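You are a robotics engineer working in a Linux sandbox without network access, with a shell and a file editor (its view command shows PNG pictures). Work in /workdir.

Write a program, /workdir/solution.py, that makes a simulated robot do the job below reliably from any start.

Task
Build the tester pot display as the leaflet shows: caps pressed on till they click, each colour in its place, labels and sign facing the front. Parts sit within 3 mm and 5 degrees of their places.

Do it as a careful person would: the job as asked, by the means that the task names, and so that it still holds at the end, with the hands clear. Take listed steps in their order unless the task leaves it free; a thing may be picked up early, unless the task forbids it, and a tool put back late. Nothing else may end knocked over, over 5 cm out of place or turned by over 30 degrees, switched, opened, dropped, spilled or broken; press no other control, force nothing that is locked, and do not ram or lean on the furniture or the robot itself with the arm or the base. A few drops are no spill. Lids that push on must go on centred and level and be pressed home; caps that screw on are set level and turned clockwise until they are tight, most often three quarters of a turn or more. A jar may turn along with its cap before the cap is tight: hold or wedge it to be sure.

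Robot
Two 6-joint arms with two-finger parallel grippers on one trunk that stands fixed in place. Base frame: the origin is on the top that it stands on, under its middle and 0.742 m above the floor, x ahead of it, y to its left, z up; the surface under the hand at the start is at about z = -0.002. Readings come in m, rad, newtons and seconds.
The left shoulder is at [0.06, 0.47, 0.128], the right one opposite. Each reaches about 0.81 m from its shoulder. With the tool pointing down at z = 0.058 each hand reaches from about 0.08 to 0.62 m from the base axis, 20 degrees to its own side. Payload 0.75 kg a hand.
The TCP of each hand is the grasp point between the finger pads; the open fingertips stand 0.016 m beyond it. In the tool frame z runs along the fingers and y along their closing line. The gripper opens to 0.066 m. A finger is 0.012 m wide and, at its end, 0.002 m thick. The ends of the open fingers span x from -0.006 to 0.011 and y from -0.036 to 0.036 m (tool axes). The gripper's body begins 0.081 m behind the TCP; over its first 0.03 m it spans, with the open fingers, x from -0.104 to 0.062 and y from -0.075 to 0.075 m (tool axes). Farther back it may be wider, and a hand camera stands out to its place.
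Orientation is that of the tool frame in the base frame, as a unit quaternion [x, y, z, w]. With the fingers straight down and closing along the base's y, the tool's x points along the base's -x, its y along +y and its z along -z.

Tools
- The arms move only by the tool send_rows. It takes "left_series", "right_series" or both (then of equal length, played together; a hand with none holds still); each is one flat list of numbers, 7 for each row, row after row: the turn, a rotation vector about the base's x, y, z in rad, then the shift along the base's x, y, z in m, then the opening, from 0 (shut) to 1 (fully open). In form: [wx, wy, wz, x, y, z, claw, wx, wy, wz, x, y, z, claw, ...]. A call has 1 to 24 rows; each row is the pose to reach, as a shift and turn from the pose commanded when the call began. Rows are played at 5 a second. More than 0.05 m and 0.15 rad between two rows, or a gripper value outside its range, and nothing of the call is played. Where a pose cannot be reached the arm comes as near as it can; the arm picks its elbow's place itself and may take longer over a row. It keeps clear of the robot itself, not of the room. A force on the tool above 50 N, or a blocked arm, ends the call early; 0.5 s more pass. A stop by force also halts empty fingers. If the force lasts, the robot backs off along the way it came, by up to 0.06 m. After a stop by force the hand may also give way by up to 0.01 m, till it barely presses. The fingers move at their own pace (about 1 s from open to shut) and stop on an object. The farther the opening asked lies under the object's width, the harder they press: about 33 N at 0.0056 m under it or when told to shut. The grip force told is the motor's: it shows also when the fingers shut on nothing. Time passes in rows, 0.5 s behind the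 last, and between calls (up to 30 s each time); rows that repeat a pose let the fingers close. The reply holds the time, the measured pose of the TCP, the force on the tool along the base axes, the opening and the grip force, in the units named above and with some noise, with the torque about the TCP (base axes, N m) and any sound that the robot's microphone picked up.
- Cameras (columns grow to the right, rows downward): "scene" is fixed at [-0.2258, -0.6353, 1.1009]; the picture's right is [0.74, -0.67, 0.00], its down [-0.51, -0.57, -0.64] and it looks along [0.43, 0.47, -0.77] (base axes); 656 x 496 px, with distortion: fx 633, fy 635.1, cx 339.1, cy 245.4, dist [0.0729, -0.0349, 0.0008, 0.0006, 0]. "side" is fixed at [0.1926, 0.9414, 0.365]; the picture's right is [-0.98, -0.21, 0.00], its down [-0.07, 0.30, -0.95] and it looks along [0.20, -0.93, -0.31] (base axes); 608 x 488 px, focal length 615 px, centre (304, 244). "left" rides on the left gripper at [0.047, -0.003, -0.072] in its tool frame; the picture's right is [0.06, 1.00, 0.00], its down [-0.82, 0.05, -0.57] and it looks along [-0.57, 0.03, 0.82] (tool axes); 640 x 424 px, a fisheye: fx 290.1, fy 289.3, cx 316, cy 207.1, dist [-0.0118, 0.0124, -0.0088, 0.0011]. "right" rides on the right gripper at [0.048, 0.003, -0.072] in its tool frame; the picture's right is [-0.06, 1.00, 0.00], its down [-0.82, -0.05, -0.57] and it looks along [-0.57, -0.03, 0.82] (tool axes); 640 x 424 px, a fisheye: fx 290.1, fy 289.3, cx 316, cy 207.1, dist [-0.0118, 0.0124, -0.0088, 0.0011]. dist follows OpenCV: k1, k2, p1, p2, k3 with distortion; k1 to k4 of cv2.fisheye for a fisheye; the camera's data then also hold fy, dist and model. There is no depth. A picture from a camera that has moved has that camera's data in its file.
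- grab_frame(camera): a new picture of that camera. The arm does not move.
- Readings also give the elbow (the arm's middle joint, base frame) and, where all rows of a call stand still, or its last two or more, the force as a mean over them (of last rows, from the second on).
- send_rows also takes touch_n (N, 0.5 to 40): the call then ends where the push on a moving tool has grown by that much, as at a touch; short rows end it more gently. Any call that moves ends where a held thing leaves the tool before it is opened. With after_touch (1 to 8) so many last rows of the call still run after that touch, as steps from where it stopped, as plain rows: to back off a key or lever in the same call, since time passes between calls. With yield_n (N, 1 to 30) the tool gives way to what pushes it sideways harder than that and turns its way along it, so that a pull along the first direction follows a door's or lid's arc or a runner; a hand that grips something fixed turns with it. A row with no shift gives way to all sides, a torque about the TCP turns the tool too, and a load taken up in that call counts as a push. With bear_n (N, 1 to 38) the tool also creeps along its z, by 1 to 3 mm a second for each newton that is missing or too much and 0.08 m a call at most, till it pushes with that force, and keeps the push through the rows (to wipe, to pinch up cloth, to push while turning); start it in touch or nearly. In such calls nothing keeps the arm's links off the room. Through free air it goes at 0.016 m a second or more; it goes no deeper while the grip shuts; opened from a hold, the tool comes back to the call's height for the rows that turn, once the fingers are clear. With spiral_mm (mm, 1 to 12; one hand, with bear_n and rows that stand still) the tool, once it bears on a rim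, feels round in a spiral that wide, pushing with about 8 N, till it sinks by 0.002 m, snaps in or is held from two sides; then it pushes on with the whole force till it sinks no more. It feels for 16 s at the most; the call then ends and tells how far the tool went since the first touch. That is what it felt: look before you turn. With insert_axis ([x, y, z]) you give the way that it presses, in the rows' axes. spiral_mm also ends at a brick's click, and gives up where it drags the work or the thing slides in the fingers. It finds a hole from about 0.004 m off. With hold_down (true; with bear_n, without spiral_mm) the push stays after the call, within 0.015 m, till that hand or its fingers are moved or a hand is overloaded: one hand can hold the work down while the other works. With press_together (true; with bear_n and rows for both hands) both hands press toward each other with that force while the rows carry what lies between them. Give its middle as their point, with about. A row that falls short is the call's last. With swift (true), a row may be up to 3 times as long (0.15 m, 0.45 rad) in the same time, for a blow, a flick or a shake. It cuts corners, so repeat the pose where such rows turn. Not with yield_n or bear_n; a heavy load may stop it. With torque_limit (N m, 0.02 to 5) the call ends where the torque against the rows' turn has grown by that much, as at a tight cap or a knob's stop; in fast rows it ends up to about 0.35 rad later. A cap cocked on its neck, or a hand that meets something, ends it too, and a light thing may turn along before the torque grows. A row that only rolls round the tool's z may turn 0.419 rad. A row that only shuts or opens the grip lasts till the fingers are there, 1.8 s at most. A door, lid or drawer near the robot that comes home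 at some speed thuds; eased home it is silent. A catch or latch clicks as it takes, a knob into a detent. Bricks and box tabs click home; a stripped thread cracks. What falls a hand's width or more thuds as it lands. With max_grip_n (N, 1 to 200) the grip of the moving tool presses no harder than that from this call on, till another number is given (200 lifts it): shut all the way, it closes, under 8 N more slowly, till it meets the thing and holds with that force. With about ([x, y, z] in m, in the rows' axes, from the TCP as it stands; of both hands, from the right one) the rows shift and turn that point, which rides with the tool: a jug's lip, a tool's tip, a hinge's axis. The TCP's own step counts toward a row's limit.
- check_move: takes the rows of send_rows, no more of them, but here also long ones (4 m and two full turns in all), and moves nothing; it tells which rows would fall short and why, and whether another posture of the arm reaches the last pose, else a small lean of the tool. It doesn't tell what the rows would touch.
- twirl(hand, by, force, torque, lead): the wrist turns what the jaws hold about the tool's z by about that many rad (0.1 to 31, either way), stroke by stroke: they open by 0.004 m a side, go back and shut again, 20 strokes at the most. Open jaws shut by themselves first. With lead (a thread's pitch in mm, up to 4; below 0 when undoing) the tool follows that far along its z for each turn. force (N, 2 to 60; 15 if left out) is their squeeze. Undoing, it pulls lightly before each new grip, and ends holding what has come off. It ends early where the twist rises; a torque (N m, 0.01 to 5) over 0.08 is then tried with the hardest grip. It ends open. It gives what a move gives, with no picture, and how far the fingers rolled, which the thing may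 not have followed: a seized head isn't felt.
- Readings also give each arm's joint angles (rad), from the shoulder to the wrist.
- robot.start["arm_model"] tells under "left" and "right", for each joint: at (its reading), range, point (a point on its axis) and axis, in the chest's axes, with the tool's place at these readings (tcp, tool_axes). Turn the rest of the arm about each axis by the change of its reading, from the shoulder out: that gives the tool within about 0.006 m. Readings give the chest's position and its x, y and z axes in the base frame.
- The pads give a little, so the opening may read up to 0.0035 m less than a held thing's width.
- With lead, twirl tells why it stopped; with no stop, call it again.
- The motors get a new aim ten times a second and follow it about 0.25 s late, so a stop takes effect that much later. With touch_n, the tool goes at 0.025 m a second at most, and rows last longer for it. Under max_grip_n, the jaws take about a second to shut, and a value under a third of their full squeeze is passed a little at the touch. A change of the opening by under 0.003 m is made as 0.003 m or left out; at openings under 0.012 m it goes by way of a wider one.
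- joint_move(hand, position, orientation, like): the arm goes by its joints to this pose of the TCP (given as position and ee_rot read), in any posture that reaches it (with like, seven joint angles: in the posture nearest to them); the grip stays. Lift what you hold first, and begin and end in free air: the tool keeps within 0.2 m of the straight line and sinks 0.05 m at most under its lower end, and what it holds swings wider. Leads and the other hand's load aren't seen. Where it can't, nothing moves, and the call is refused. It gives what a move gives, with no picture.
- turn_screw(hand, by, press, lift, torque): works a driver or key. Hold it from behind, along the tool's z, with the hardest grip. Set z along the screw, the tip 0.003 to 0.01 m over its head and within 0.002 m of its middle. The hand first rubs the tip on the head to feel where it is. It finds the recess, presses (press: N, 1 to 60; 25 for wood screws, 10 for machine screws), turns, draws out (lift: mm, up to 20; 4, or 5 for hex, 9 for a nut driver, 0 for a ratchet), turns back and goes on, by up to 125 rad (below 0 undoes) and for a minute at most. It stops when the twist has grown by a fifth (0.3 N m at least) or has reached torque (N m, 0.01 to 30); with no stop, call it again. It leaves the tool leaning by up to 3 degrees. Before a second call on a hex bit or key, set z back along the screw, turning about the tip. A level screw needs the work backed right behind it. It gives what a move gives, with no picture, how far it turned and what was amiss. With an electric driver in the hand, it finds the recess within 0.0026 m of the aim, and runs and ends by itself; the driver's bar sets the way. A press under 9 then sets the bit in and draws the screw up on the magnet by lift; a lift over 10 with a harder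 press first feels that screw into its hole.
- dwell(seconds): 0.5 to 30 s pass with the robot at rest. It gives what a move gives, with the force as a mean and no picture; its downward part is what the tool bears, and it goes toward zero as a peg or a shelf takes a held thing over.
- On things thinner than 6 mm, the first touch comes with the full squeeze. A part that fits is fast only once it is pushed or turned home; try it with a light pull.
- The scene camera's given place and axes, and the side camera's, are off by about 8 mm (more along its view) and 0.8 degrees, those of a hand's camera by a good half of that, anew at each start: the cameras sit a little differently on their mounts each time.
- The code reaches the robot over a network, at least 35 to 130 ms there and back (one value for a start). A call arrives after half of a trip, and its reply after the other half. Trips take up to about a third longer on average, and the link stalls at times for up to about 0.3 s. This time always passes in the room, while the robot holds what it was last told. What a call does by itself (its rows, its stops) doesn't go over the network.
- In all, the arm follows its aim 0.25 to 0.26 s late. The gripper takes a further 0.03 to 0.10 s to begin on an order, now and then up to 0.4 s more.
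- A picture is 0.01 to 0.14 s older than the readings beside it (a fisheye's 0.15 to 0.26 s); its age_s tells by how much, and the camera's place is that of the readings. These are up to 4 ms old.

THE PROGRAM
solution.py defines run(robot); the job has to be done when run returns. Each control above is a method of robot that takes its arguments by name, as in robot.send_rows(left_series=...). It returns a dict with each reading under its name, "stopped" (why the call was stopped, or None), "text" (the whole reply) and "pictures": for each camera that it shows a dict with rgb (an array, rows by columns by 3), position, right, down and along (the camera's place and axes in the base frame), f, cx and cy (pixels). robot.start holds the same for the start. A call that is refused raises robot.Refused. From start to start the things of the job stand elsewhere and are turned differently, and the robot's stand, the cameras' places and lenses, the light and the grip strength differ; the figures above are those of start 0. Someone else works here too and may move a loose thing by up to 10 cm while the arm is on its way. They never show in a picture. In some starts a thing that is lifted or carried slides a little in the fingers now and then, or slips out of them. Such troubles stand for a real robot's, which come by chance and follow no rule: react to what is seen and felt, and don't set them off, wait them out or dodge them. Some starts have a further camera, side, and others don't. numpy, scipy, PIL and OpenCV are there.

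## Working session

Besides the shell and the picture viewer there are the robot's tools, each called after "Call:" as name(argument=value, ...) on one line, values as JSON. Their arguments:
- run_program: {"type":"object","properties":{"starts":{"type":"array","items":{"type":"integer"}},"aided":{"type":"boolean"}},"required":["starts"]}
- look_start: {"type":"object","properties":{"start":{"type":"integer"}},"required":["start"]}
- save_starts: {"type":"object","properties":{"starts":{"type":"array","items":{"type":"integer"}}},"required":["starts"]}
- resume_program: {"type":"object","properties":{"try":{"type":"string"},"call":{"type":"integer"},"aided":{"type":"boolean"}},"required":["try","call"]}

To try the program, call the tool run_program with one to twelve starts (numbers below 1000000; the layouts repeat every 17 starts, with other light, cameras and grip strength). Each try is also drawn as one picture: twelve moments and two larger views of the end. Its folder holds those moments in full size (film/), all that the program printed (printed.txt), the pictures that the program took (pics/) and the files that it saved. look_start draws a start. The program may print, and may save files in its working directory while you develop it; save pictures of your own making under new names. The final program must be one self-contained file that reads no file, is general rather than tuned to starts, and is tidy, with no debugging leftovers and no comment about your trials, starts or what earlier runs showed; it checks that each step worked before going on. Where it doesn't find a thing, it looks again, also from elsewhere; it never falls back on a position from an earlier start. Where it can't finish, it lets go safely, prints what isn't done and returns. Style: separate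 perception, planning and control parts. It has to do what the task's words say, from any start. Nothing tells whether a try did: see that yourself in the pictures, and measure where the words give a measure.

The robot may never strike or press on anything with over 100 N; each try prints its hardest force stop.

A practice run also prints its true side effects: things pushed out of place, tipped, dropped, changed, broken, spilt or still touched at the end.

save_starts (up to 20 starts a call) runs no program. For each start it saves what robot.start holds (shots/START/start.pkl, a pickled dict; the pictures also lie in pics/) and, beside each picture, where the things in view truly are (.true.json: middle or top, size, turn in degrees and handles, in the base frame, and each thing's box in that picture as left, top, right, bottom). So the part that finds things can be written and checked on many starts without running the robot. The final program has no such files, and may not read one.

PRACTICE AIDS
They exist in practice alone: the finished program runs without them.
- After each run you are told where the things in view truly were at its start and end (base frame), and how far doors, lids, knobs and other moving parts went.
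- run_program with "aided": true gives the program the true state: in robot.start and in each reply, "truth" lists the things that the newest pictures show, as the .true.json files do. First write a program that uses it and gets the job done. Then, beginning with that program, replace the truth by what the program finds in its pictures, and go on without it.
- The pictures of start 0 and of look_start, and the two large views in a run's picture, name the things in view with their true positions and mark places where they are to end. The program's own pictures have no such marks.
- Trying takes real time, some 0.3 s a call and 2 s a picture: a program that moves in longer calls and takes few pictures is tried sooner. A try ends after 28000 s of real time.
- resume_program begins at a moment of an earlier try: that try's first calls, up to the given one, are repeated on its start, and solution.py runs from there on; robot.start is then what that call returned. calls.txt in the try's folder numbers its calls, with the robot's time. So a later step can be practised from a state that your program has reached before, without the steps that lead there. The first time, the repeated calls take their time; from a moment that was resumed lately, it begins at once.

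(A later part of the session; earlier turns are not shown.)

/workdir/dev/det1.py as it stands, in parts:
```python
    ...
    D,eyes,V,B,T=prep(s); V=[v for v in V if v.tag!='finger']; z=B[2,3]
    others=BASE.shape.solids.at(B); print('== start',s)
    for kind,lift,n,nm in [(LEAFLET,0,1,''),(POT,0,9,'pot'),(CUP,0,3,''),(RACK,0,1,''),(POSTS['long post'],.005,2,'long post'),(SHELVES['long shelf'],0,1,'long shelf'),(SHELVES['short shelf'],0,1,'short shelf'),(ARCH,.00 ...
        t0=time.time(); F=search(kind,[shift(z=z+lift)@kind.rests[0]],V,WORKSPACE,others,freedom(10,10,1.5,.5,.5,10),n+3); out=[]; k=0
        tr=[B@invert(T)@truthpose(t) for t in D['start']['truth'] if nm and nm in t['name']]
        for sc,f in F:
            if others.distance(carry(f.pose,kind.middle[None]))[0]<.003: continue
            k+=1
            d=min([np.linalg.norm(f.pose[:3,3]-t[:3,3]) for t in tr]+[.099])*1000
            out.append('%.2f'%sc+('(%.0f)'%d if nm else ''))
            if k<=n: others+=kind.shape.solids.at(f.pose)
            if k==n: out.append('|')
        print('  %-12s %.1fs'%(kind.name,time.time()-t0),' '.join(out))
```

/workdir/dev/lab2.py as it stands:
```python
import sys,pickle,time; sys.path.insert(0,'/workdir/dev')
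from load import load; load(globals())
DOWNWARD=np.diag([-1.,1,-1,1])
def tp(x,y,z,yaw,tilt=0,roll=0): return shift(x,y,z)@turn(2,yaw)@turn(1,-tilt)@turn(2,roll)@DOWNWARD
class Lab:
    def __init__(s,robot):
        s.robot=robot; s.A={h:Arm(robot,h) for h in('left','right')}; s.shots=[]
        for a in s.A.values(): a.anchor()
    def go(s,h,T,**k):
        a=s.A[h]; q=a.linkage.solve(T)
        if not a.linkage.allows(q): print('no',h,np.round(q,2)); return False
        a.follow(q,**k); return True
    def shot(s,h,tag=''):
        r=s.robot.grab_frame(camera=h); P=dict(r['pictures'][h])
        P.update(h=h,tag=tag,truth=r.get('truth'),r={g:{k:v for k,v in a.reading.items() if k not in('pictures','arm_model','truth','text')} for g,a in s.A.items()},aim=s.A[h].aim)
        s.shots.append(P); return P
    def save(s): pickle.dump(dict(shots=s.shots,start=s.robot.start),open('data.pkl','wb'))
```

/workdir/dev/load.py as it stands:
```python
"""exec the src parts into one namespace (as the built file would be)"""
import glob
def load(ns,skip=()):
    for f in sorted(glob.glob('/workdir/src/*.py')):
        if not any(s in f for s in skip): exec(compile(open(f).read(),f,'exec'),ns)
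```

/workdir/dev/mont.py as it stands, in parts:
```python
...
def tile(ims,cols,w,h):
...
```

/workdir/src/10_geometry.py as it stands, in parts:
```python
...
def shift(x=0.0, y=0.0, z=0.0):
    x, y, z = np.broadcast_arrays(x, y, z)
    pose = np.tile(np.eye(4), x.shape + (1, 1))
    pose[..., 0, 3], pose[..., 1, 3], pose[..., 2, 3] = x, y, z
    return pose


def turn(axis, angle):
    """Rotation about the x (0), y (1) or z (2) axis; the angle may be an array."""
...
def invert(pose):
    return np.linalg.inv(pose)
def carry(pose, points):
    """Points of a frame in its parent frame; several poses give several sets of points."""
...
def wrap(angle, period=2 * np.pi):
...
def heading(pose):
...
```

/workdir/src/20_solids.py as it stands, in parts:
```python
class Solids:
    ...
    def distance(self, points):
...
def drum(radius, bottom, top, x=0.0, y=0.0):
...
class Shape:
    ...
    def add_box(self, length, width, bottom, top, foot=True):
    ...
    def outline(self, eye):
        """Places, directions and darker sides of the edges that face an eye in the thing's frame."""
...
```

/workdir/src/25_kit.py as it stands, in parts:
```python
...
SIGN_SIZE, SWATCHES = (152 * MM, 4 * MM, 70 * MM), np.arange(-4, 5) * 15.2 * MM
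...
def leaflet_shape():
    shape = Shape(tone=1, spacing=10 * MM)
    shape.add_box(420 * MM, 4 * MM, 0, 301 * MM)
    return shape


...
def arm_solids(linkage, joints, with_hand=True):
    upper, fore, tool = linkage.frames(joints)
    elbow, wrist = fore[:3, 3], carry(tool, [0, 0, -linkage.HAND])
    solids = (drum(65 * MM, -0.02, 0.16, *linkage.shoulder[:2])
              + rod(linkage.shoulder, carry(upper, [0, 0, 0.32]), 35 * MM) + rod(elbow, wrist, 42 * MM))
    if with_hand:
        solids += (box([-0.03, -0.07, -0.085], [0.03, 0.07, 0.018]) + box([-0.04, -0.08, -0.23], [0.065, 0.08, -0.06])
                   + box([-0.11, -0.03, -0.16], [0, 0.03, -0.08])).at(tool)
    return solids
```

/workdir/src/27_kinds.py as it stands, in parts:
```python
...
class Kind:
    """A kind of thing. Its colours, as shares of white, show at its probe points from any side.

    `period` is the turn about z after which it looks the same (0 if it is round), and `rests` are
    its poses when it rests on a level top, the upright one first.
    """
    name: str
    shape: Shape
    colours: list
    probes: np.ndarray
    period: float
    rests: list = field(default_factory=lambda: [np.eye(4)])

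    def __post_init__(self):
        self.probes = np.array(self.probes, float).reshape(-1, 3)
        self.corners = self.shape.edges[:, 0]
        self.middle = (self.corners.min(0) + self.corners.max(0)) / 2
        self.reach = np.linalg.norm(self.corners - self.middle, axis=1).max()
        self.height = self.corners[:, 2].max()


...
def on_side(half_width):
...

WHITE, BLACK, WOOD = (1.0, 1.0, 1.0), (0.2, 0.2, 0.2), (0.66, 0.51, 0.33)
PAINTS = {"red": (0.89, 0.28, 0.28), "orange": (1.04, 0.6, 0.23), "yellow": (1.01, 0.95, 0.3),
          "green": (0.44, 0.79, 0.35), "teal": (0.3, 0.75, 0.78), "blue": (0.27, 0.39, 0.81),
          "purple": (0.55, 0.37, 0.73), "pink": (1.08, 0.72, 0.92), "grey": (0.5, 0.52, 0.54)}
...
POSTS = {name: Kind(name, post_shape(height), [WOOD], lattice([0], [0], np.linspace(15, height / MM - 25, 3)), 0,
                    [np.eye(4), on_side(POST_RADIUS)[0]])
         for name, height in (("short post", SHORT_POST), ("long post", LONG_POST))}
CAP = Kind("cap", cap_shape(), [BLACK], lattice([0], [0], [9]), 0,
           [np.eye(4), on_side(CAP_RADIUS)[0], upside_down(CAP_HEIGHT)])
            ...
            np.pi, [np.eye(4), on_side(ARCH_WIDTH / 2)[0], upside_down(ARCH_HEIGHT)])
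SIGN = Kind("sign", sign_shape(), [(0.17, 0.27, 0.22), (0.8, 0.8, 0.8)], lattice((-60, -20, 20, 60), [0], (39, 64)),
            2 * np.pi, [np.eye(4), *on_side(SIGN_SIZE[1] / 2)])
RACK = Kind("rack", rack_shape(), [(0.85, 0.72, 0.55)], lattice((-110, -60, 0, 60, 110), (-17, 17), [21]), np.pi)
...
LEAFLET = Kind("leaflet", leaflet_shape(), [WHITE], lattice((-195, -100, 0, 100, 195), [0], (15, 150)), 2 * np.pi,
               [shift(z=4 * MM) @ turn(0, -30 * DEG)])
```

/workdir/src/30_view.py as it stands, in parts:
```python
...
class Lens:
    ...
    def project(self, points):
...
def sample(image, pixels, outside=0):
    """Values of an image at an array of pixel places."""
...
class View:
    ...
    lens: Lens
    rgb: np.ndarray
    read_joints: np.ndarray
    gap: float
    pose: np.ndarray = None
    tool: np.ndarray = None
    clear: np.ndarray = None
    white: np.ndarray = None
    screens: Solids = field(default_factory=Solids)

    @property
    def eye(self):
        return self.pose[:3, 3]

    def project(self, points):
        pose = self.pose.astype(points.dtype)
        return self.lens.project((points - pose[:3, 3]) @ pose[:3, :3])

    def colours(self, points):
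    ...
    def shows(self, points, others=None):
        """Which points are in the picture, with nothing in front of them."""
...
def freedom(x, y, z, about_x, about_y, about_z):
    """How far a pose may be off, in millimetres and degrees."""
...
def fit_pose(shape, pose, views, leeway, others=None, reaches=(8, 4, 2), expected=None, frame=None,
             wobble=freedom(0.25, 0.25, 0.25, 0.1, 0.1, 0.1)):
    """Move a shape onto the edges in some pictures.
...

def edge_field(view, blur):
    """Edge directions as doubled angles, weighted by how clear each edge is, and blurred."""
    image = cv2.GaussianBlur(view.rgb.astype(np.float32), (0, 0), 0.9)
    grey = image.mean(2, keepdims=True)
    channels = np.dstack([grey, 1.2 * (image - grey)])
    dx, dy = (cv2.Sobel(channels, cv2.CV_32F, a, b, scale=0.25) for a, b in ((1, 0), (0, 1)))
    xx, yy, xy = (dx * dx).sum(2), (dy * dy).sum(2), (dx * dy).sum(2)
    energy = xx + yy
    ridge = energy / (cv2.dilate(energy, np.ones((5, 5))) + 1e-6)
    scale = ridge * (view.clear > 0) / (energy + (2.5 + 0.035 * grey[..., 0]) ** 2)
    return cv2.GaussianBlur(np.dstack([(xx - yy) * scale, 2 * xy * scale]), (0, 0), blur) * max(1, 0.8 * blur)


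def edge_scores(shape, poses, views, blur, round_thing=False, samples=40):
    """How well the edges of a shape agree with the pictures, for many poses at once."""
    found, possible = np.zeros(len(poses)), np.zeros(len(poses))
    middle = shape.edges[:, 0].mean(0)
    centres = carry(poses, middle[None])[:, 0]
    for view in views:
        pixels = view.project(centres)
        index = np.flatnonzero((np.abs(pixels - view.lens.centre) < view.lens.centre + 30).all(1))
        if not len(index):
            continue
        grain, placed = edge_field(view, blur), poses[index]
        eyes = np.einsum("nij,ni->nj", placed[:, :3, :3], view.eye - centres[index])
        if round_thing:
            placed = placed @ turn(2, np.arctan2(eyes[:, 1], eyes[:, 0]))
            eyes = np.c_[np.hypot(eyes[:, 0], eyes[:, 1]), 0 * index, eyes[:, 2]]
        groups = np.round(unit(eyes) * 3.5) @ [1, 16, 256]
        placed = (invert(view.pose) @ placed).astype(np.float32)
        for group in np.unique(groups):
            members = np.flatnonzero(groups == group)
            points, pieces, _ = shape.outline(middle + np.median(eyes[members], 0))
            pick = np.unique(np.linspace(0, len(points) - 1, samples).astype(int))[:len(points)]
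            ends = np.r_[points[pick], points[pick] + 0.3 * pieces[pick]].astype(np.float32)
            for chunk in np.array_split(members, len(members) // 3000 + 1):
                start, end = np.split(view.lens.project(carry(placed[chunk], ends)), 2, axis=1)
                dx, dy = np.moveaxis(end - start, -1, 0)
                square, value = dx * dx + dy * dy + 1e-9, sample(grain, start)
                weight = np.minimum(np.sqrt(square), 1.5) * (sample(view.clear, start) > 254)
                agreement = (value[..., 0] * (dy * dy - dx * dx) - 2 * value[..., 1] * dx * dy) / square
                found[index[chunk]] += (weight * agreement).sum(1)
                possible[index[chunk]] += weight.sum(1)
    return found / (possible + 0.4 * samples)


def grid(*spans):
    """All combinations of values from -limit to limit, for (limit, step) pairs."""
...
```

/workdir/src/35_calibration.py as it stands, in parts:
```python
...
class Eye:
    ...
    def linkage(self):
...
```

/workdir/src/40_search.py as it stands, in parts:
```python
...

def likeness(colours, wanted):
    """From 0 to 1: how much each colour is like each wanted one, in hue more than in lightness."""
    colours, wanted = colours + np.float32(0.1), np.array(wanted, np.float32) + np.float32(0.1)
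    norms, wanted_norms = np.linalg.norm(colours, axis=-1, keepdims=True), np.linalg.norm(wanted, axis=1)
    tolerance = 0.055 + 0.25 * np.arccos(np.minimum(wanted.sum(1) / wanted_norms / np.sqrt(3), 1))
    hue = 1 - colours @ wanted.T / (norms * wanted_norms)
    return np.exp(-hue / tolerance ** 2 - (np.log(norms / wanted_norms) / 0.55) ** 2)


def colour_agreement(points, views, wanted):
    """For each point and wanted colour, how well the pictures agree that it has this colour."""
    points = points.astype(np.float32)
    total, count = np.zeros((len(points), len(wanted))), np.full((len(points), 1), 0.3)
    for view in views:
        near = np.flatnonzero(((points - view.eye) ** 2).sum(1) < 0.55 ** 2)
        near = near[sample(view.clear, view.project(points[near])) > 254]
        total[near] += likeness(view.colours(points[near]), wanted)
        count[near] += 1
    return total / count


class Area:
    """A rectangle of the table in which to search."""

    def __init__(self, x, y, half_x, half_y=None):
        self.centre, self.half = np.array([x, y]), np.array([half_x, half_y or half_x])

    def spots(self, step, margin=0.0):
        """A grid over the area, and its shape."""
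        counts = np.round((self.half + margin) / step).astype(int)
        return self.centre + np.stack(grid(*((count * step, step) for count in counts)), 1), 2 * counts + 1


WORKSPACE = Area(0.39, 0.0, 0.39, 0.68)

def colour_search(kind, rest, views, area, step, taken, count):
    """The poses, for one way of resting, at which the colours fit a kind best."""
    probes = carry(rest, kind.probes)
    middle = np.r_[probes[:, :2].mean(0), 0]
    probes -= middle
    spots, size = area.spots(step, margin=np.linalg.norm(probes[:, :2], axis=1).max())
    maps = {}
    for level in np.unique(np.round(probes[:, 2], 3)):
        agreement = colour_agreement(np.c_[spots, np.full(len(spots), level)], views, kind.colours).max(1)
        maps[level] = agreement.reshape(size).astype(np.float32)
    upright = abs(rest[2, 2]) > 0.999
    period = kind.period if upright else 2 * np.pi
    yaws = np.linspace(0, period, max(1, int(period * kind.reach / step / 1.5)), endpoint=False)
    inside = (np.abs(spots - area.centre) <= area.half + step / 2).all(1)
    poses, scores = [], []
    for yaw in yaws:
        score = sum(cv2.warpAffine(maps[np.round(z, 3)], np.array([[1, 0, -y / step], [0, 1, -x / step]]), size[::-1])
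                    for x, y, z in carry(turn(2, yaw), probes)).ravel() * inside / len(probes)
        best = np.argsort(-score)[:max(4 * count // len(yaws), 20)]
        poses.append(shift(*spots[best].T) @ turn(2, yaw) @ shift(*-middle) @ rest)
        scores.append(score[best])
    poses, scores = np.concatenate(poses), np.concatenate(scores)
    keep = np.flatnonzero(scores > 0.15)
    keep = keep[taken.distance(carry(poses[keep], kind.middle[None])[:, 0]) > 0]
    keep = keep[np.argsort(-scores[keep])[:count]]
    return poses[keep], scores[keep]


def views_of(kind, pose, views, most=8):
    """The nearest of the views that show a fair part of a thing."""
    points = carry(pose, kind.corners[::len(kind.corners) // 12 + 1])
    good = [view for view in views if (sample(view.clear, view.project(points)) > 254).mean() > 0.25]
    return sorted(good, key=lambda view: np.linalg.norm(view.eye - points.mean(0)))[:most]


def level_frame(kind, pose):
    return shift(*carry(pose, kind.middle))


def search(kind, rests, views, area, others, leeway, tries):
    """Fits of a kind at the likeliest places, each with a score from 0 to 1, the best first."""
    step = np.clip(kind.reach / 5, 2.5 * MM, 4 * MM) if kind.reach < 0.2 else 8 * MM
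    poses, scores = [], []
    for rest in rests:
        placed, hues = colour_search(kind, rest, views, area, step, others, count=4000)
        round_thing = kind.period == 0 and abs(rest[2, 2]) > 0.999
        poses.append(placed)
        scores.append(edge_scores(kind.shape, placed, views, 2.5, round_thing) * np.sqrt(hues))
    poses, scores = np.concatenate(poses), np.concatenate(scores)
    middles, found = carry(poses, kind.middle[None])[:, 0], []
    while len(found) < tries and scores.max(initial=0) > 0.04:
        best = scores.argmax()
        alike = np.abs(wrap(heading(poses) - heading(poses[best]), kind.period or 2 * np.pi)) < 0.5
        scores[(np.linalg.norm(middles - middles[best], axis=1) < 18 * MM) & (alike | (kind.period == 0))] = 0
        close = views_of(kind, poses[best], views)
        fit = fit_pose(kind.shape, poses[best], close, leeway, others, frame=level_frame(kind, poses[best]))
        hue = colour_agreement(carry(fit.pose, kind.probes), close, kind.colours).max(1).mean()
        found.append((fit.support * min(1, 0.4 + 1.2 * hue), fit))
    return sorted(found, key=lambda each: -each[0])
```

```bash
cd /workdir && python - <<'E'
s=open('/workdir/src/40_search.py').read()
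s=s.replace("""        maps[level] = agreement.reshape(size).astype(np.float32)
""","""        agreement = agreement.reshape(size).astype(np.float32)
        maps[level] = agreement - 0.6 * cv2.blur(agreement, (int(2 * kind.reach / step) + 8,) * 2)
""")
s=s.replace("""    keep = np.flatnonzero(scores > 0.15)
    keep = keep[taken.distance(carry(poses[keep], kind.middle[None])[:, 0]) > 0]
    keep = keep[np.argsort(-scores[keep])[:count]]
    return poses[keep], scores[keep]
""","""    keep = np.argsort(-scores)[:min(count, (scores > 0.08).sum())]
    return poses[keep], scores[keep]
""")
s=s.replace("""        agreement = colour_agreement(np.c_[spots, np.full(len(spots), level)], views, kind.colours).max(1)
""","""        points = np.c_[spots, np.full(len(spots), level)]
        agreement = colour_agreement(points, views, kind.colours).max(1)
        likely = np.flatnonzero(agreement > 0.1)
        agreement[likely[taken.distance(points[likely]) < 2 * MM]] = 0
""")
s=s.replace("""def level_frame(""","""def overlaps(kind, pose, others):
    return (others.distance(carry(pose, (kind.corners + 0.1 * kind.middle) / 1.1)) < -MM).mean() > 0.1


def level_frame(""")
s=s.replace("""        close = views_of(kind, poses[best], views)
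""","""        if overlaps(kind, poses[best], others):
            continue
        close = views_of(kind, poses[best], views)
""")
s=s.replace("count=4000","count=2000")
open('/workdir/src/40_search.py','w').write(s)
s=open('/workdir/src/25_kit.py').read()
s+='''

def robot_solids(table):
    """The trunk and the plates that the arms stand on."""
    solids = drum(58 * MM, table, 0.06) + drum(40 * MM, table, 1.0)
    for y in (-0.47, 0.47):
        solids += box([-0.12, y - 0.11, table], [0.168, y + 0.11, 22 * MM]) + drum(65 * MM, table, 0.16, 0.06, y)
    return solids
'''
s=s.replace("""    solids = (drum(65 * MM, -0.02, 0.16, *linkage.shoulder[:2])
              + rod(linkage.shoulder, carry(upper, [0, 0, 0.32]), 35 * MM) + rod(elbow, wrist, 42 * MM))
""","""    solids = rod(linkage.shoulder, carry(upper, [0, 0, 0.32]), 35 * MM) + rod(elbow, wrist, 42 * MM)
""")
s=s.replace("""    shape.add_box(420 * MM, 4 * MM, 0, 301 * MM)
""","""    shape.add_box(420 * MM, 4 * MM, 0, 301 * MM)
    shape.solids += box([-0.21, 0, 0], [0.21, 0.06, 0.28]) + box([-0.21, 0, 0], [0.21, 0.12, 0.17])
""")
open('/workdir/src/25_kit.py','w').write(s)
s=open('/workdir/dev/det1.py').read()
s=s.replace("others=BASE.shape.solids.at(B);","others=BASE.shape.solids.at(B)+robot_solids(z);").replace("if others.distance(carry(f.pose,kind.middle[None]))[0]<.003: continue","if overlaps(kind,f.pose,others): continue").replace("(LEAFLET,0,1,'')","(LEAFLET,0,3,'')")
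open('/workdir/dev/det1.py','w').write(s)
E
cd dev; export OMP_NUM_THREADS=1; python -m cProfile -s cumtime det1.py 1 2 | head -60 | cut -c1-150
```

```text
== start 1
  leaflet      1.7s 0.91
  pot          1.9s 0.92(1) 0.90(1) 0.87(2) 0.87(2) 0.87(81) 0.86(2) 0.86(75) 0.82(2) 0.82(1) | 0.44(99) 0.40(99) 0.26(99)
  cup          1.7s 0.79 0.75 0.72 | 0.33
  rack         2.1s 0.27 | 0.23
  long post    2.2s 0.61(2) 0.33(20) | 0.33(21) 0.32(99) 0.27(21)
  long shelf   2.1s 0.84(1) | 0.45(21) 0.45(22) 0.44(40)
  short shelf  1.9s 0.79(2) | 0.48(24) 0.43(20) 0.38(40)
  arch         2.3s 0.86(2) |
  sign         2.8s 0.76(2) | 0.70(24)
  cap          1.9s 0.91 0.87 | 0.53 0.36 0.35
  short post   2.4s 0.48(5) 0.35(99) | 0.25(75)
== start 2
  leaflet      1.6s 0.93 0.58
  pot          1.8s 0.92(1) 0.89(3) 0.89(2) 0.88(2) 0.88(99) 0.88(3) 0.87(1) 0.87(2) 0.78(70) | 0.44(99) 0.43(99) 0.39(99)
  cup          1.6s 0.83 0.78 0.67 |
  rack         2.5s 0.79 |
  long post    2.2s 0.52(99) 0.42(99) | 0.33(99) 0.27(48)
  long shelf   2.3s 0.80(1) | 0.43(22) 0.42(39) 0.41(41)
  short shelf  2.2s 0.80(2) | 0.44(23) 0.43(19) 0.39(38)
  arch         2.4s 0.88(2) | 0.19(99)
  sign         2.8s 0.38(99) | 0.34(99) 0.34(99) 0.31(99)
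  cap          1.9s 0.87 0.84 | 0.46 0.42 0.41
  short post   2.3s 0.49(99) 0.41(99) | 0.37(99) 0.23(99)
         7799425 function calls (7783172 primitive calls) in 47.600 seconds

   Ordered by: cumulative time

   ncalls  tottime  percall  cumtime  percall filename:lineno(function)
    524/1    0.005    0.000   47.601   47.601 {built-in method builtins.exec}
        1    0.005    0.005   47.601   47.601 det1.py:1(<module>)
       22    0.012    0.001   46.436    2.111 40_search.py:88(search)
       22    1.052    0.048   26.709    1.214 30_view.py:207(edge_scores)
      761    2.202    0.003   17.832    0.023 30_view.py:194(edge_field)
   201719   15.077    0.000   15.077    0.000 {method 'reduce' of 'numpy.ufunc' objects}
       22    0.146    0.007   13.346    0.607 40_search.py:43(colour_search)
   102937    0.056    0.000   10.412    0.000 {method 'sum' of 'numpy.ndarray' objects}
   102937    0.033    0.000   10.356    0.000 _methods.py:49(_sum)
      154    1.661    0.011    6.153    0.040 40_search.py:16(colour_agreement)
      118    0.052    0.000    5.890    0.050 30_view.py:165(fit_pose)
     2826    0.145    0.000    5.117    0.002 30_view.py:98(__init__)
      292    0.037    0.000    3.788    0.013 20_solids.py:39(distance)
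    10726    1.135    0.000    3.763    0.000 20_solids.py:134(outline)
      292    2.581    0.009    3.718    0.013 20_solids.py:28(distances)
    23068    3.016    0.000    3.417    0.000 30_view.py:24(project)
    20857    0.246    0.000    3.199    0.000 _methods.py:117(_mean)
    12953    0.010    0.000    3.121    0.000 {method 'mean' of 'numpy.ndarray' objects}
    13552    1.044    0.000    2.794    0.000 20_solids.py:42(hide)
     7504    0.136    0.000    2.365    0.000 {built-in method builtins.sum}
    38654    0.185    0.000    2.141    0.000 30_view.py:50(sample)
    15168    0.357    0.000    2.097    0.000 30_view.py:77(project)
     2826    0.030    0.000    2.010    0.001 30_view.py:85(shows)
     1522    1.854    0.001    1.854    0.001 {GaussianBlur}
   132132    0.075    0.000    1.807    0.000 fromnumeric.py:51(_wrapfunc)
     9100    0.027    0.000    1.752    0.000 40_search.py:63(<genexpr>)
     8198    1.674    0.000    1.674    0.000 {warpAffine}
     3750    0.005    0.000    1.494    0.000 fromnumeric.py:1129(argsort)
     3750    1.485    0.000    1.485    0.000 {method 'argsort' of 'numpy.ndarray' objects}
     2826    0.429    0.000    1.473    0.001 30_view.py:111(_search)
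    38654    1.347    0.000    1.347    0.000 {remap}
```

```bash
cd /workdir && python - <<'E'
s=open('/workdir/src/30_view.py').read()
a=s.index("def edge_field(view, blur):"); b=s.index("def edge_scores(")
s=s[:a]+'''def edge_field(view, blur):
    """Edge directions as doubled angles, weighted by how clear each edge is, blurred, in thousandths."""
    if blur not in view.edge_fields:
        red, green, blue = cv2.split(cv2.GaussianBlur(view.rgb.astype(np.float32), (0, 0), 0.9))
        grey = (red + green + blue) / 3
        xx = yy = xy = 0
        for channel in (grey, 1.2 * (red - grey), 1.2 * (green - grey), 1.2 * (blue - grey)):
            dx, dy = (cv2.Sobel(channel, cv2.CV_32F, a, b, scale=0.25) for a, b in ((1, 0), (0, 1)))
            xx, yy, xy = xx + dx * dx, yy + dy * dy, xy + dx * dy
        energy = xx + yy
        ridge = energy / (cv2.dilate(energy, np.ones((5, 5))) + 1e-6)
        scale = ridge * (view.clear > 0) / (energy + (2.5 + 0.035 * grey) ** 2)
        blurred = cv2.GaussianBlur(cv2.merge([(xx - yy) * scale, 2 * xy * scale]), (0, 0), blur)
        view.edge_fields = {blur: np.int16(blurred * max(1, 0.8 * blur) * 1000)}
    return view.edge_fields[blur]


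'''+s[b:]
s=s.replace("""    screens: Solids = field(default_factory=Solids)
""","""    screens: Solids = field(default_factory=Solids)
    edge_fields: dict = field(default_factory=dict)
""")
s=s.replace("square, value = dx * dx + dy * dy + 1e-9, sample(grain, start)","square, value = dx * dx + dy * dy + 1e-9, sample(grain, start) * np.float32(0.001)")
s=s.replace("""        index = np.flatnonzero((np.abs(pixels - view.lens.centre) < view.lens.centre + 30).all(1))
""","""        index = np.flatnonzero((np.abs(pixels - view.lens.centre) < view.lens.centre + 30).all(1)
                               & (np.linalg.norm(centres - view.eye, axis=1) < sight))
""")
s=s.replace("""    centres = carry(poses, middle[None])[:, 0]
""","""    centres, sight = carry(poses, middle[None])[:, 0], 0.5 + np.ptp(shape.edges[:, 0])
""")
open('/workdir/src/30_view.py','w').write(s)
s=open('/workdir/src/40_search.py').read()
a=s.index("def likeness("); b=s.index("class Area")
s=s[:a]+'''def likeness(colours, wanted):
    """From 0 to 1: how much each colour is like each wanted one, in hue more than in lightness."""
    colours, wanted = colours + np.float32(0.1), np.array(wanted, np.float32) + np.float32(0.1)
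    norms, wanted_norms = np.sqrt(np.einsum("nk,nk->n", colours, colours))[:, None], np.linalg.norm(wanted, axis=1)
    tolerance = 0.055 + 0.25 * np.arccos(np.minimum(wanted.sum(1) / wanted_norms / 3 ** 0.5, 1))
    hue = 1 - colours @ wanted.T / (norms * wanted_norms)
    return np.exp(-hue / tolerance ** 2 - (np.log(norms / wanted_norms) / 0.55) ** 2)


def colour_agreement(points, views, wanted):
    """For each point and wanted colour, how well the pictures agree that it has this colour."""
    points = points.astype(np.float32)
    total, count = np.zeros((len(points), len(wanted))), np.full((len(points), 1), 0.3)
    for view in views:
        offsets = points - view.eye.astype(np.float32)
        near = np.flatnonzero(np.einsum("nk,nk->n", offsets, offsets) < 0.55 ** 2)
        near = near[sample(view.clear, view.project(points[near])) > 254]
        total[near] += likeness(view.colours(points[near]), wanted)
        count[near] += 1
    return total / count


'''+s[b:]
a=s.index("def colour_search("); b=s.index("def views_of")
s=s[:a]+'''def colour_search(kind, rest, views, area, others):
    """The poses, for one way of resting, at which the colours fit a kind best, and how well they fit."""
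    step = np.clip(kind.reach / 5, 2.5 * MM, 4 * MM) if kind.reach < 0.15 else 7 * MM
    count = 2000 if kind.stands_out else 30000
    probes = carry(rest, kind.probes)
    middle = np.r_[probes[:, :2].mean(0), 0]
    probes -= middle
    spots, size = area.spots(step, margin=np.linalg.norm(probes[:, :2], axis=1).max())
    maps = {}
    for level in np.unique(np.round(probes[:, 2], 3)):
        points = np.c_[spots, np.full(len(spots), level)]
        agreement = colour_agreement(points, views, kind.colours).max(1).astype(np.float32).reshape(size)
        agreement -= 0.6 * kind.stands_out * cv2.blur(agreement, (int(2 * kind.reach / step) + 8,) * 2)
        likely = np.flatnonzero(agreement > 0.08)
        agreement.flat[likely[others.distance(points[likely]) < 2 * MM]] = 0
        maps[level] = agreement
    period = kind.period if abs(rest[2, 2]) > 0.999 or kind is LEAFLET else 2 * np.pi
    yaws = np.linspace(0, period, max(1, int(period * kind.reach / step / 1.5)), endpoint=False)
    inside = (np.abs(spots - area.centre) <= area.half + step / 2).all(1)
    found = []
    for yaw in yaws:
        score = sum(cv2.warpAffine(maps[np.round(z, 3)], np.array([[1, 0, -y / step], [0, 1, -x / step]]), size[::-1])
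                    for x, y, z in carry(turn(2, yaw), probes)).ravel() * inside / len(probes)
        best = np.flatnonzero(score > 0.08)
        found.append(np.c_[spots[best], np.full(len(best), yaw), score[best]][np.argsort(-score[best])[:count]])
    found = np.concatenate(found)
    x, y, yaw, scores = found[np.argsort(-found[:, 3])[:count]].T
    return shift(x, y) @ turn(2, yaw) @ shift(*-middle) @ rest, scores


'''+s[b:]
a=s.index("def search(")
s=s[:a]+'''def search(kind, rests, views, area, others):
    """Poses at which a kind may be, and how well colours and edges speak for each."""
    poses, scores = [], []
    for rest in rests:
        placed, hues = colour_search(kind, rest, views, area, others)
        round_thing = kind.period == 0 and abs(rest[2, 2]) > 0.999
        poses.append(placed)
        scores.append(edge_scores(kind.shape, placed, views, 2.5, round_thing, samples=30) * np.sqrt(hues))
    return np.concatenate(poses), np.concatenate(scores)


def best_fits(kind, poses, scores, views, others, leeway, tries):
    """Fits of a kind at the likeliest of some poses, each with a score from 0 to 1, the best first."""
    middles, found = carry(poses, kind.middle[None])[:, 0], []
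    while len(found) < tries and scores.max(initial=0) > 0.04:
        best = scores.argmax()
        alike = np.abs(wrap(heading(poses) - heading(poses[best]), kind.period or 2 * np.pi)) < 0.5
        scores[(np.linalg.norm(middles - middles[best], axis=1) < 18 * MM) & (alike | (kind.period == 0))] = 0
        if overlaps(kind, poses[best], others):
            continue
        close = views_of(kind, poses[best], views)
        fit = fit_pose(kind.shape, poses[best], close, leeway, others, frame=level_frame(kind, poses[best]))
        hue = colour_agreement(carry(fit.pose, kind.probes), close, kind.colours).max(1).mean()
        found.append((fit.support * min(1, 0.4 + 1.2 * hue), fit))
    return sorted(found, key=lambda each: -each[0])
'''
open('/workdir/src/40_search.py','w').write(s)
s=open('/workdir/src/27_kinds.py').read()
s=s.replace("""[np.eye(4)])

    def __post""","""[np.eye(4)])
    stands_out: bool = True

    def __post""").replace("on_side(POST_RADIUS)[0]])","on_side(POST_RADIUS)[0]], stands_out=False)")
s=s.replace("[(0.17, 0.27, 0.22), (0.8, 0.8, 0.8)]","[(0.17, 0.27, 0.22)]")
open('/workdir/src/27_kinds.py','w').write(s)
s=open('/workdir/dev/det1.py').read()
s=s.replace("(RACK,0,1,''),(POSTS['long post'],.005,2,'long post'),","").replace("(CAP,0,2,''),","(CAP,0,2,''),(POSTS['long post'],.005,2,'long post'),(RACK,0,1,''),")
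s=s.replace("t0=time.time(); F=search(kind,[shift(z=z+lift)@kind.rests[0]],V,WORKSPACE,others,freedom(10,10,1.5,.5,.5,10),n+3);","""t0=time.time()
        if kind is RACK:
            a,k=grid((np.pi,2*DEG),(1,2)); C=np.concatenate([shift(*p[:2,3],z)@turn(2,np.arange(180)*2*DEG)@shift(x) for p in last for x in(.03,.09)]); PS=C,edge_scores(kind.shape,C,V,2.5); others=oo
        else: PS=search(kind,[shift(z=z+lift)@kind.rests[0]],V,WORKSPACE,others)
        oo=others; F=best_fits(kind,*PS,V,others,freedom(10,10,1.5,.5,.5,10),n+3); 
        if kind is RACK: others=keep
        last=[f.pose for _,f in F[:2]];""")
s=s.replace("        print('  %-12s %.1fs'%(kind.name,time.time()-t0),' '.join(out))","        keep=others; print('  %s %.0fs'%(kind.name,time.time()-t0),' '.join(out[:n+2] if n<9 else out[7:11]).replace('0.','.'),end='')\n    print()").replace("print('== start',s)","print('==',s,end='')")
open('/workdir/dev/det1.py','w').write(s)
E
cd dev; export OMP_NUM_THREADS=1; (python det1.py 0 1 2 3 4 5 6 7 8 > /tmp/a.txt &  python det1.py 9 10 11 12 13 14 15 16 > /tmp/b.txt; wait); cat /tmp/a.txt /tmp/b.txt
```

```text
== 0  leaflet 1s .90  pot 1s .83(99) .82(1) | .24(99)  cup 1s .79 .76 .67 | .36  long shelf 1s .85(1) | .42(23)  short shelf 1s .76(1) | .41(22)  arch 1s .82(0) |  sign 1s .73(2) | .66(2)  cap 1s .88 .86 | .36  long post 3s .56(1) .55(1) | .29(21)  rack 1s .73 |  short post 3s .71(1) .35(99) | .22(99)
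== 1  leaflet 1s .91  pot 1s .82(2) .82(1) | .28(99)  cup 1s .79 .75 .72 |  long shelf 1s .84(1) | .45(21)  short shelf 1s .79(2) | .45(25)  arch 1s .86(2) |  sign 1s .76(2) | .70(24)  cap 1s .91 .83 | .38  long post 3s .61(2) .61(2) | .37(99)  rack 1s .69 |  short post 3s .73(2) .70(2) | .42(19)
== 2  leaflet 1s .93 .51  pot 1s .87(2) .78(70) | .43(99)  cup 1s .83 .78 .67 | .27  long shelf 1s .80(1) | .43(22)  short shelf 1s .80(2) | .44(23)  arch 1s .88(2) |  sign 1s .63(1) |  cap 1s .87 .84 | .46  long post 3s .72(3) .66(3) | .50(99)  rack 1s .81 |  short post 2s .83(1) .81(4) | .39(99)
== 3  leaflet 1s .91  pot 1s .86(3) .84(99) | .39(99)  cup 1s .78 .74 .71 |  long shelf 1s .84(1) | .57(63)  short shelf 1s .88(2) | .42(22)  arch 1s .88(3) |  sign 1s .77(3) | .74(3)  cap 1s .90 .90 | .50  long post 3s .64(2) .61(2) | .49(90)  rack 1s .80 |  short post 3s .77(3) .72(2) | .45(91)
== 4  leaflet 1s .93  pot 1s .83(76) .83(75) | .45(99)  cup 1s .82 .74 .45 | .44  long shelf 1s .79(1) | .63(99)  short shelf 1s .84(2) | .42(24)  arch 1s .87(1) |  sign 1s .82(4) | .63(14)  cap 1s .90 .88 | .46  long post 3s .66(2) .52(28) | .38(99)  rack 0s .81 |  short post 3s .79(3) .50(45) |
== 5  leaflet 1s .90  pot 1s .84(86) .83(2) | .45(99)  cup 1s .78 .70 .66 | .33  long shelf 1s .83(2) | .70(99)  short shelf 1s .83(2) | .44(21)  arch 1s .87(2) | .21(99)  sign 1s .75(2) | .63(46)  cap 1s .91 .90 | .44  long post 3s .66(2) .64(3) | .41(24)  rack 0s .77 |  short post 3s .74(1) .72(2) | .39(99)
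== 6  leaflet 1s .93  pot 1s .83(1) .77(1) | .31(99)  cup 1s .75 .73 .66 | .34  long shelf 1s .78(1) | .57(99)  short shelf 1s .77(1) | .42(22)  arch 1s .82(1) |  sign 1s .72(0) | .55(42)  cap 1s .88 .80 | .34  long post 3s .58(1) .54(0) | .40(99)  rack 1s .71 |  short post 3s .72(1) .71(1) | .24(99)
== 7  leaflet 1s .92  pot 1s .82(2) .81(99) | .43(99)  cup 1s .85 .75 .70 | .33  long shelf 1s .85(1) | .46(22)  short shelf 1s .84(2) | .46(19)  arch 1s .90(2) |  sign 1s .76(3) | .51(44)  cap 1s .91 .89 | .38  long post 3s .61(2) .59(2) | .33(99)  rack 1s .76 |  short post 3s .82(2) .79(2) | .41(99)
== 8  leaflet 1s .91  pot 1s .87(2) .85(89) | .34(99)  cup 1s .79 .78 .57 | .27  long shelf 1s .81(2) | .66(99)  short shelf 1s .85(3) | .42(18)  arch 1s .88(2) |  sign 1s .72(4) | .58(21)  cap 1s .88 .87 | .58  long post 3s .60(4) .59(4) | .41(99)  rack 1s .76 |  short post 3s .76(3) .74(5) | .33(30)
== 9  leaflet 1s .89  pot 1s .87(2) .86(86) | .23(99)  cup 1s .72 .69 .65 | .35  long shelf 1s .79(2) | .61(99)  short shelf 1s .78(3) | .40(18)  arch 1s .90(2) |  sign 1s .70(8) | .70(4)  cap 1s .86 .83 | .36  long post 3s .56(2) .53(3) | .36(99)  rack 0s .71 |  short post 3s .68(3) .45(32) | .35(99)
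== 10  leaflet 1s .91  pot 1s .77(80) .77(69) | .39(99)  cup 1s .86 .80 .76 |  long shelf 1s .86(1) | .68(99)  short shelf 1s .83(2) | .49(24)  arch 1s .85(1) |  sign 1s .76(3) | .64(37)  cap 1s .90 .88 | .52  long post 3s .65(1) .61(2) | .41(89)  rack 0s .79 |  short post 3s .80(2) .78(1) | .35(99)
== 11  leaflet 1s .93  pot 1s .82(1) .77(85) | .37(99)  cup 1s .75 .74 .61 | .39  long shelf 1s .80(1) | .42(20)  short shelf 1s .85(1) |  arch 1s .75(2) |  sign 1s .79(6) | .72(3)  cap 1s .89 .88 | .47  long post 3s .64(2) .63(2) | .50(78)  rack 1s .75 |  short post 3s .79(2) .73(1) | .40(99)
== 12  leaflet 1s .91  pot 1s .87(1) .83(1) | .44(99)  cup 1s .75 .73 .66 |  long shelf 1s .77(2) | .56(66)  short shelf 1s .79(1) | .41(20)  arch 1s .88(1) |  sign 1s .74(2) |  cap 1s .90 .90 | .38  long post 3s .62(1) .57(1) | .39(99)  rack 1s .74 |  short post 3s .73(1) .36(99) | .33(99)
== 13  leaflet 1s .91  pot 1s .82(1) .76(76) | .37(99)  cup 1s .77 .70 .66 | .21  long shelf 1s .87(2) | .48(24)  short shelf 1s .84(2) | .38(23)  arch 1s .82(2) |  sign 1s .73(3) |  cap 1s .90 .89 | .47  long post 3s .65(3) .64(3) | .46(99)  rack 0s .81 |  short post 2s .80(4) .40(18) | .33(64)
== 14  leaflet 1s .93  pot 1s .83(71) .78(93) | .43(99)  cup 1s .77 .76 .42 | .38  long shelf 1s .90(2) | .58(63)  short shelf 1s .80(1) | .42(23)  arch 1s .86(2) |  sign 1s .82(4) | .74(4)  cap 1s .91 .89 | .42  long post 3s .70(2) .68(2) | .57(99)  rack 0s .80 |  short post 3s .74(2) .64(4) | .42(99)
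== 15  leaflet 1s .93  pot 1s .81(0) .80(76) | .35(99)  cup 1s .80 .76 .73 | .32  long shelf 1s .82(0) | .64(99)  short shelf 1s .79(0) | .47(21)  arch 1s .84(1) |  sign 1s .75(1) | .63(25)  cap 1s .89 .87 | .50  long post 3s .64(0) .63(0) | .52(99)  rack 1s .76 |  short post 3s .83(1) .81(1) | .31(20)
== 16  leaflet 1s .96 .38  pot 1s .83(2) .81(64) | .46(99)  cup 1s .81 .73 .63 | .30  long shelf 1s .84(2) | .47(22)  short shelf 1s .73(3) | .38(23)  arch 1s .90(1) |  sign 1s .71(3) | .70(21)  cap 1s .91 .89 | .36  long post 3s .58(3) .56(3) | .43(99)  rack 1s .80 |  short post 3s .71(3) .63(2) | .29(99)
```

```bash
cd /workdir
python - <<'E'
s=open('/workdir/src/25_kit.py').read()
a=s.index("def robot_solids")
s=s[:a]+'''def robot_solids(table):
    """The trunk and the feet of the arms."""
    solids = drum(58 * MM, table, 0.06) + drum(40 * MM, table, 1.0)
    for y in (-0.47, 0.47):
        solids += drum(108 * MM, table, 20 * MM, 0.06, y) + drum(68 * MM, table, 0.16, 0.06, y)
    return solids
'''
open('/workdir/src/25_kit.py','w').write(s)
s=open('/workdir/src/27_kinds.py').read()
s=s.replace("""    stands_out: bool = True
""","""    stands_out: bool = True
""")
s=s.replace("WHITE, BLACK, WOOD = (1.0, 1.0, 1.0), (0.2, 0.2, 0.2), (0.66, 0.51, 0.33)","WHITE, BLACK, WOOD, CREAM = (1.0, 1.0, 1.0), (0.2, 0.2, 0.2), (0.68, 0.53, 0.35), (0.7, 0.6, 0.42)")
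open('/workdir/src/27_kinds.py','w').write(s)
s=open('/workdir/src/40_search.py').read()
s=s.replace("""        hue = colour_agreement(carry(fit.pose, kind.probes), close, kind.colours).max(1).mean()
        found.append((fit.support * min(1, 0.4 + 1.2 * hue), fit))
""","""        found.append((credit(kind, fit, close, others), fit))
""")
s=s.replace("""def best_fits(""",'''def credit(kind, fit, views, others):
    """From 0 to 1: how surely a fit shows a thing of this kind."""
    hue = colour_agreement(carry(fit.pose, kind.probes), views, kind.colours).max(1).mean()
    if kind is SIGN:
        swatches = np.c_[SWATCHES, np.tile([-2 * MM, 26 * MM], (len(SWATCHES), 1))]
        hue = np.diag(colour_agreement(carry(fit.pose, swatches), views, list(PAINTS.values()))).mean()
    found = possible = 0
    for view in views:
        points, pieces, _ = kind.shape.outline(carry(invert(fit.pose), view.eye))
        seen = view.shows(carry(fit.pose, points), others)
        agreement, weight = edge_agreement(view, 1.2, *(view.project(carry(fit.pose, ends[seen]))
                                                        for ends in (points, points + 0.3 * pieces)))
        found, possible = found + agreement.sum(), possible + weight.sum()
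    DBG.append((fit.support, found / (possible + 8), hue))
    return np.sqrt(fit.support * max(found, 0) / (possible + 8)) * min(1, 0.4 + 1.2 * hue)


def best_fits(''')
open('/workdir/src/40_search.py','w').write(s)
s=open('/workdir/src/30_view.py').read()
s=s.replace("""        view.edge_fields = {blur: np.int16(blurred * max(1, 0.8 * blur) * 1000)}""","""        view.edge_fields[blur] = np.int8(np.clip(blurred * max(1, 0.8 * blur) * 100, -127, 127))""").replace("blurred, in thousandths.","blurred, in hundredths.")
s=s.replace("""view.edge_fields[blur] = np.int8(np.clip(blurred * max(1, 0.8 * blur) * 100, -127, 127))""","""view.edge_fields[blur] = np.uint8(np.clip(blurred * max(1.3, 0.8 * blur) * 100 + 128.5, 0, 255))""").replace("blurred, in hundredths.","and blurred.")
s=s.replace("def edge_scores(",'''def edge_agreement(view, blur, start, end):
    """How well the picture's edges run along short pieces between pixels, and how much each piece counts."""
    dx, dy = np.moveaxis(end - start, -1, 0)
    square = dx * dx + dy * dy + 1e-9
    value = (sample(edge_field(view, blur), start) - np.float32(128)) / 100
    weight = np.minimum(np.sqrt(square), 1.5) * (sample(view.clear, start) > 254)
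    return weight * (value[..., 0] * (dy * dy - dx * dx) - 2 * value[..., 1] * dx * dy) / square, weight


def edge_scores(''')
a=s.index("                start, end = np.split("); b=s.index("                possible[index[chunk]]")
s=s[:a]+'''                pixels = view.lens.project(carry(placed[chunk], ends))
                agreement, weight = edge_agreement(view, blur, *np.split(pixels, 2, axis=1))
                found[index[chunk]] += agreement.sum(1)
'''+s[b:]
s=s.replace("        grain, placed = edge_field(view, blur), poses[index]\n","        placed = poses[index]\n")
open('/workdir/src/30_view.py','w').write(s)
s=open('/workdir/dev/load.py').read()
s=s.replace("def load(ns,skip=()):\n","def load(ns,skip=()):\n    ns['DBG']=[]\n")
open('/workdir/dev/load.py','w').write(s)
E
cd dev; export OMP_NUM_THREADS=1; sed -i 's/%s %.0fs.%(kind.name,time.time()-t0)/%s'"'"'%kind.name[:7]/; s/out.append(.%.2f.%sc+(.(%.0f).%d if nm else ..))/out.append("%.2f"%sc+("!" if nm and d>6 and nm!="pot" else ""))/' det1.py;  (python det1.py 0 1 2 3 4 5 6 7 8 > /tmp/a.txt &  python det1.py 9 10 11 12 13 14 15 16 > /tmp/b.txt; wait); cat /tmp/a.txt /tmp/b.txt
```

```text
== 0  leaflet .79  pot .70 .69 | .23  cup .74 .66 .59 | .18  long sh .72 | .35!  short s .65 | .35!  arch .69 |  sign .57 | .28  cap .71 .65 | .25  long po .41 .39 | .26!  rack .61 |  short p .60 .49 | .20!
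== 1  leaflet .77  pot .72 .69 | .19  cup .66 .59 .59 |  long sh .67 | .36!  short s .63 | .34!  arch .70 |  sign .47 | .25!  cap .72 .65 | .24  long po .40 .39 | .21!  rack .55 |  short p .47 .42 | .24!
== 2  leaflet .79 .47  pot .73 .62 | .34  cup .69 .62 .49 | .17  long sh .63 | .51!  short s .64 | .33!  arch .72 |  sign .52 |  cap .66 .65 | .25  long po .48 .44 | .30!  rack .63 |  short p .60 .50 | .21!
== 3  leaflet .75  pot .73 .71 | .25  cup .69 .60 .55 |  long sh .69 | .44!  short s .72 | .32!  arch .71 |  sign .57 | .28  cap .69 .66 | .27  long po .42 .36 | .31!  rack .62 |  short p .51 .46 | .33!
== 4  leaflet .79  pot .70 .69 | .31  cup .69 .56 .29 | .25  long sh .65 | .50!  short s .71 | .34!  arch .72 |  sign .53 | .23!  cap .67 .63 | .24  long po .40 .35! | .21!  rack .63 |  short p .52 .28! |
== 5  leaflet .79  pot .71 .70 | .30  cup .65 .61 .51 | .14  long sh .68 | .55!  short s .69 | .35!  arch .71 | .12!  sign .55 | .18!  cap .70 .70 | .25  long po .45 .44 | .25!  rack .60 |  short p .49 .48 | .18!
== 6  leaflet .82  pot .66 .61 | .27  cup .70 .65 .61 | .21  long sh .66 | .46!  short s .68 | .35!  arch .66 |  sign .51 | .21!  cap .73 .63 | .21  long po .43 .37 | .27!  rack .60 |  short p .51 .50 | .12!
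== 7  leaflet .78  pot .68 .67 | .23  cup .73 .61 .58 | .22  long sh .69 | .36!  short s .66 | .34!  arch .74 |  sign .45 | .18!  cap .68 .67 | .22  long po .39 .37 | .22!  rack .59 |  short p .56 .51 | .21!
== 8  leaflet .79  pot .72 .72 | .27  cup .69 .65 .48 | .11  long sh .69 | .53!  short s .70 | .34!  arch .68 |  sign .42 | .19!  cap .69 .68 | .23  long po .41 .39 | .23!  rack .63 |  short p .52 .43 | .19!
== 9  leaflet .79  pot .73 .72 | .14  cup .69 .60 .54 | .18  long sh .69 | .53!  short s .69 | .35!  arch .72 |  sign .47 | .28!  cap .71 .70 | .22  long po .41 .35 | .23!  rack .59 |  short p .46 .28! | .21!
== 10  leaflet .77  pot .66 .61 | .32  cup .74 .67 .62 |  long sh .69 | .52!  short s .65 | .38!  arch .68 |  sign .53 | .21!  cap .67 .63 | .24  long po .42 .37 | .26!  rack .62 |  short p .55 .51 | .19!
== 11  leaflet .81  pot .71 .65 | .24  cup .59 .59 .45 | .19  long sh .67 | .34!  short s .71 |  arch .63 |  sign .46 | .28  cap .71 .69 | .25  long po .43 .42 | .32!  rack .57 |  short p .53 .52 | .21!
== 12  leaflet .81  pot .75 .71 | .31  cup .67 .64 .53 |  long sh .66 | .46!  short s .66 | .34!  arch .72 |  sign .58 |  cap .72 .71 | .21  long po .44 .38 | .27!  rack .60 |  short p .48 .18! | .17!
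== 13  leaflet .78  pot .72 .67 | .29  cup .70 .58 .53 | .11  long sh .71 | .38!  short s .71 | .31!  arch .70 |  sign .45 |  cap .70 .69 | .27  long po .46 .45 | .31!  rack .67 |  short p .57 .57 | .23!
== 14  leaflet .79  pot .70 .69 | .25  cup .61 .60 .23 | .20  long sh .74 | .45!  short s .67 | .34!  arch .71 |  sign .54 | .32  cap .71 .66 | .20  long po .48 .46 | .36!  rack .65 |  short p .46 .40 | .30!
== 15  leaflet .83  pot .70 .68 | .30  cup .71 .65 .62 | .21  long sh .68 | .52!  short s .64 | .37!  arch .71 |  sign .57 | .23!  cap .68 .68 | .26  long po .46 .45 | .35!  rack .62 |  short p .58 .57 | .17!
== 16  leaflet .82 .34  pot .69 .67 | .24  cup .71 .60 .53 | .19  long sh .69 | .37!  short s .59 | .30!  arch .72 |  sign .45 | .23!  cap .72 .67 | .23  long po .41 .37 | .28!  rack .66 |  short p .47 .36 | .17!
```

```bash
cd /workdir && df -h . | tail -1 && ls runs/012_start13 runs/012_start13/pics | head -20 && tail -5 runs/012_start13/calls.txt | cut -c1-300; du -sh runs/012_start13; python - <<'E'
import pickle
D=pickle.load(open('/workdir/data/survey12.pkl','rb'))
print([t for t in D['start']['truth'] if 'short post' in t['name']]); print(D['start'].keys()); print(D['shots'][0]['r']['left'].keys())
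E
cat solution.py
```

```text
/dev/vda        252G  2.7G   79G   4% /
runs/012_start13:
calls.txt
film
film.png
pics
printed.txt
solution.py

runs/012_start13/pics:
000_left.json
000_left.png
000_right.json
000_right.png
000_scene.json
000_scene.png
000_side.json
000_side.png
007_left.json
007_left.png
010_left.json
93 183.1 s send_rows
94 184.0 s send_rows
95 184.1 s grab_frame
96 185.8 s send_rows
97 188.8 s send_rows
20M	runs/012_start13
[{'name': 'short post', 'centre': [0.229, -0.508, 0.034], 'size': [0.02, 0.02, 0.077], 'yaw': -146.0, 'tilt': 0, 'foot_top_z': [-0.005, 0.072]}, {'name': 'short post', 'centre': [0.254, -0.372, 0.016], 'size': [0.02, 0.02, 0.077], 'yaw': -116.0, 'tilt': 71, 'foot_top_z': [-0.008, 0.041]}]
dict_keys(['stopped', 'text', 'clock', 'left_position', 'left_ee_rot', 'left_contact_force', 'left_torque', 'left_finger_gap', 'left_finger_force', 'left_joint angles', 'left_elbow', 'right_position', 'right_ee_rot', 'right_contact_force', 'right_torque', 'right_finger_gap', 'right_finger_force', 'right_joint angles', 'right_elbow', 'chest position', 'chest axes', 'truth', 'pictures', 'arm_model'])
dict_keys(['stopped', 'clock', 'left_position', 'left_ee_rot', 'left_contact_force', 'left_mean force', 'left_torque', 'left_finger_gap', 'left_finger_force', 'left_joint angles', 'left_elbow', 'right_position', 'right_ee_rot', 'right_contact_force', 'right_mean force', 'right_torque', 'right_finger_gap', 'right_finger_force', 'right_joint angles', 'right_elbow', "left joints allow a turn about the tool's z of", 'chest position', 'chest axes'])
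import sys; sys.path.insert(0,'/workdir/dev')
from lab2 import *
def run(robot):
    L=Lab(robot); t0=time.time()
    B=[t for t in robot.start['truth'] if t['name']=='display base'][0]['centre']
    park=lambda s:tp(.24,.5*s,.25,.15*s)
    L.go('right',park(-1)); L.go('left',park(1))
    for h,s in(('left',1),('right',-1)):
        a=L.A[h]
        for (x,y),yaws in(((.25,.36),(1.2,-.2,-1.6,-2.8)),((.42,.30),(-2.8,-1.5,0,1.5)),((.30,.08),(1.3,0,-1.4,-2.8))):
            for yaw in yaws:
                if L.go(h,tp(x,y*s,.22,yaw*s,.25),rest=2): L.shot(h,'survey')
        rad=np.arctan2(B[1]-.47*s,B[0]-.06)
        for dy,tilt,d,z in((0,0,.0,.13),(1.3,.3,.07,.14),(-1.3,.3,.07,.14),(0,.6,.16,.15),(2.5,0,.03,.17),(-2.5,0,.03,.17)):
            yaw=rad+dy; c=np.array(B[:2])-.05*np.array([np.cos(rad),np.sin(rad)])-(d-.04)*np.array([np.cos(yaw),np.sin(yaw)])
            for back in(0,.03,.06,.09):
                T=tp(*(c-back*np.array([np.cos(rad),np.sin(rad)])),z,yaw,tilt)
                if a.linkage.allows(a.linkage.solve(T)):
                    L.go(h,T,rest=2); L.shot(h,'base'); break
        L.go(h,tp(.36,.2*s,.22,-.3*s,.45),rest=2); L.shot(h,'finger')
        a.set_gap(.02); a.play([a.aim]*2); L.shot(h,'finger'); a.set_gap(.066)
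        L.go(h,park(s))
    L.save(); print(len(L.shots),time.time()-t0)
```

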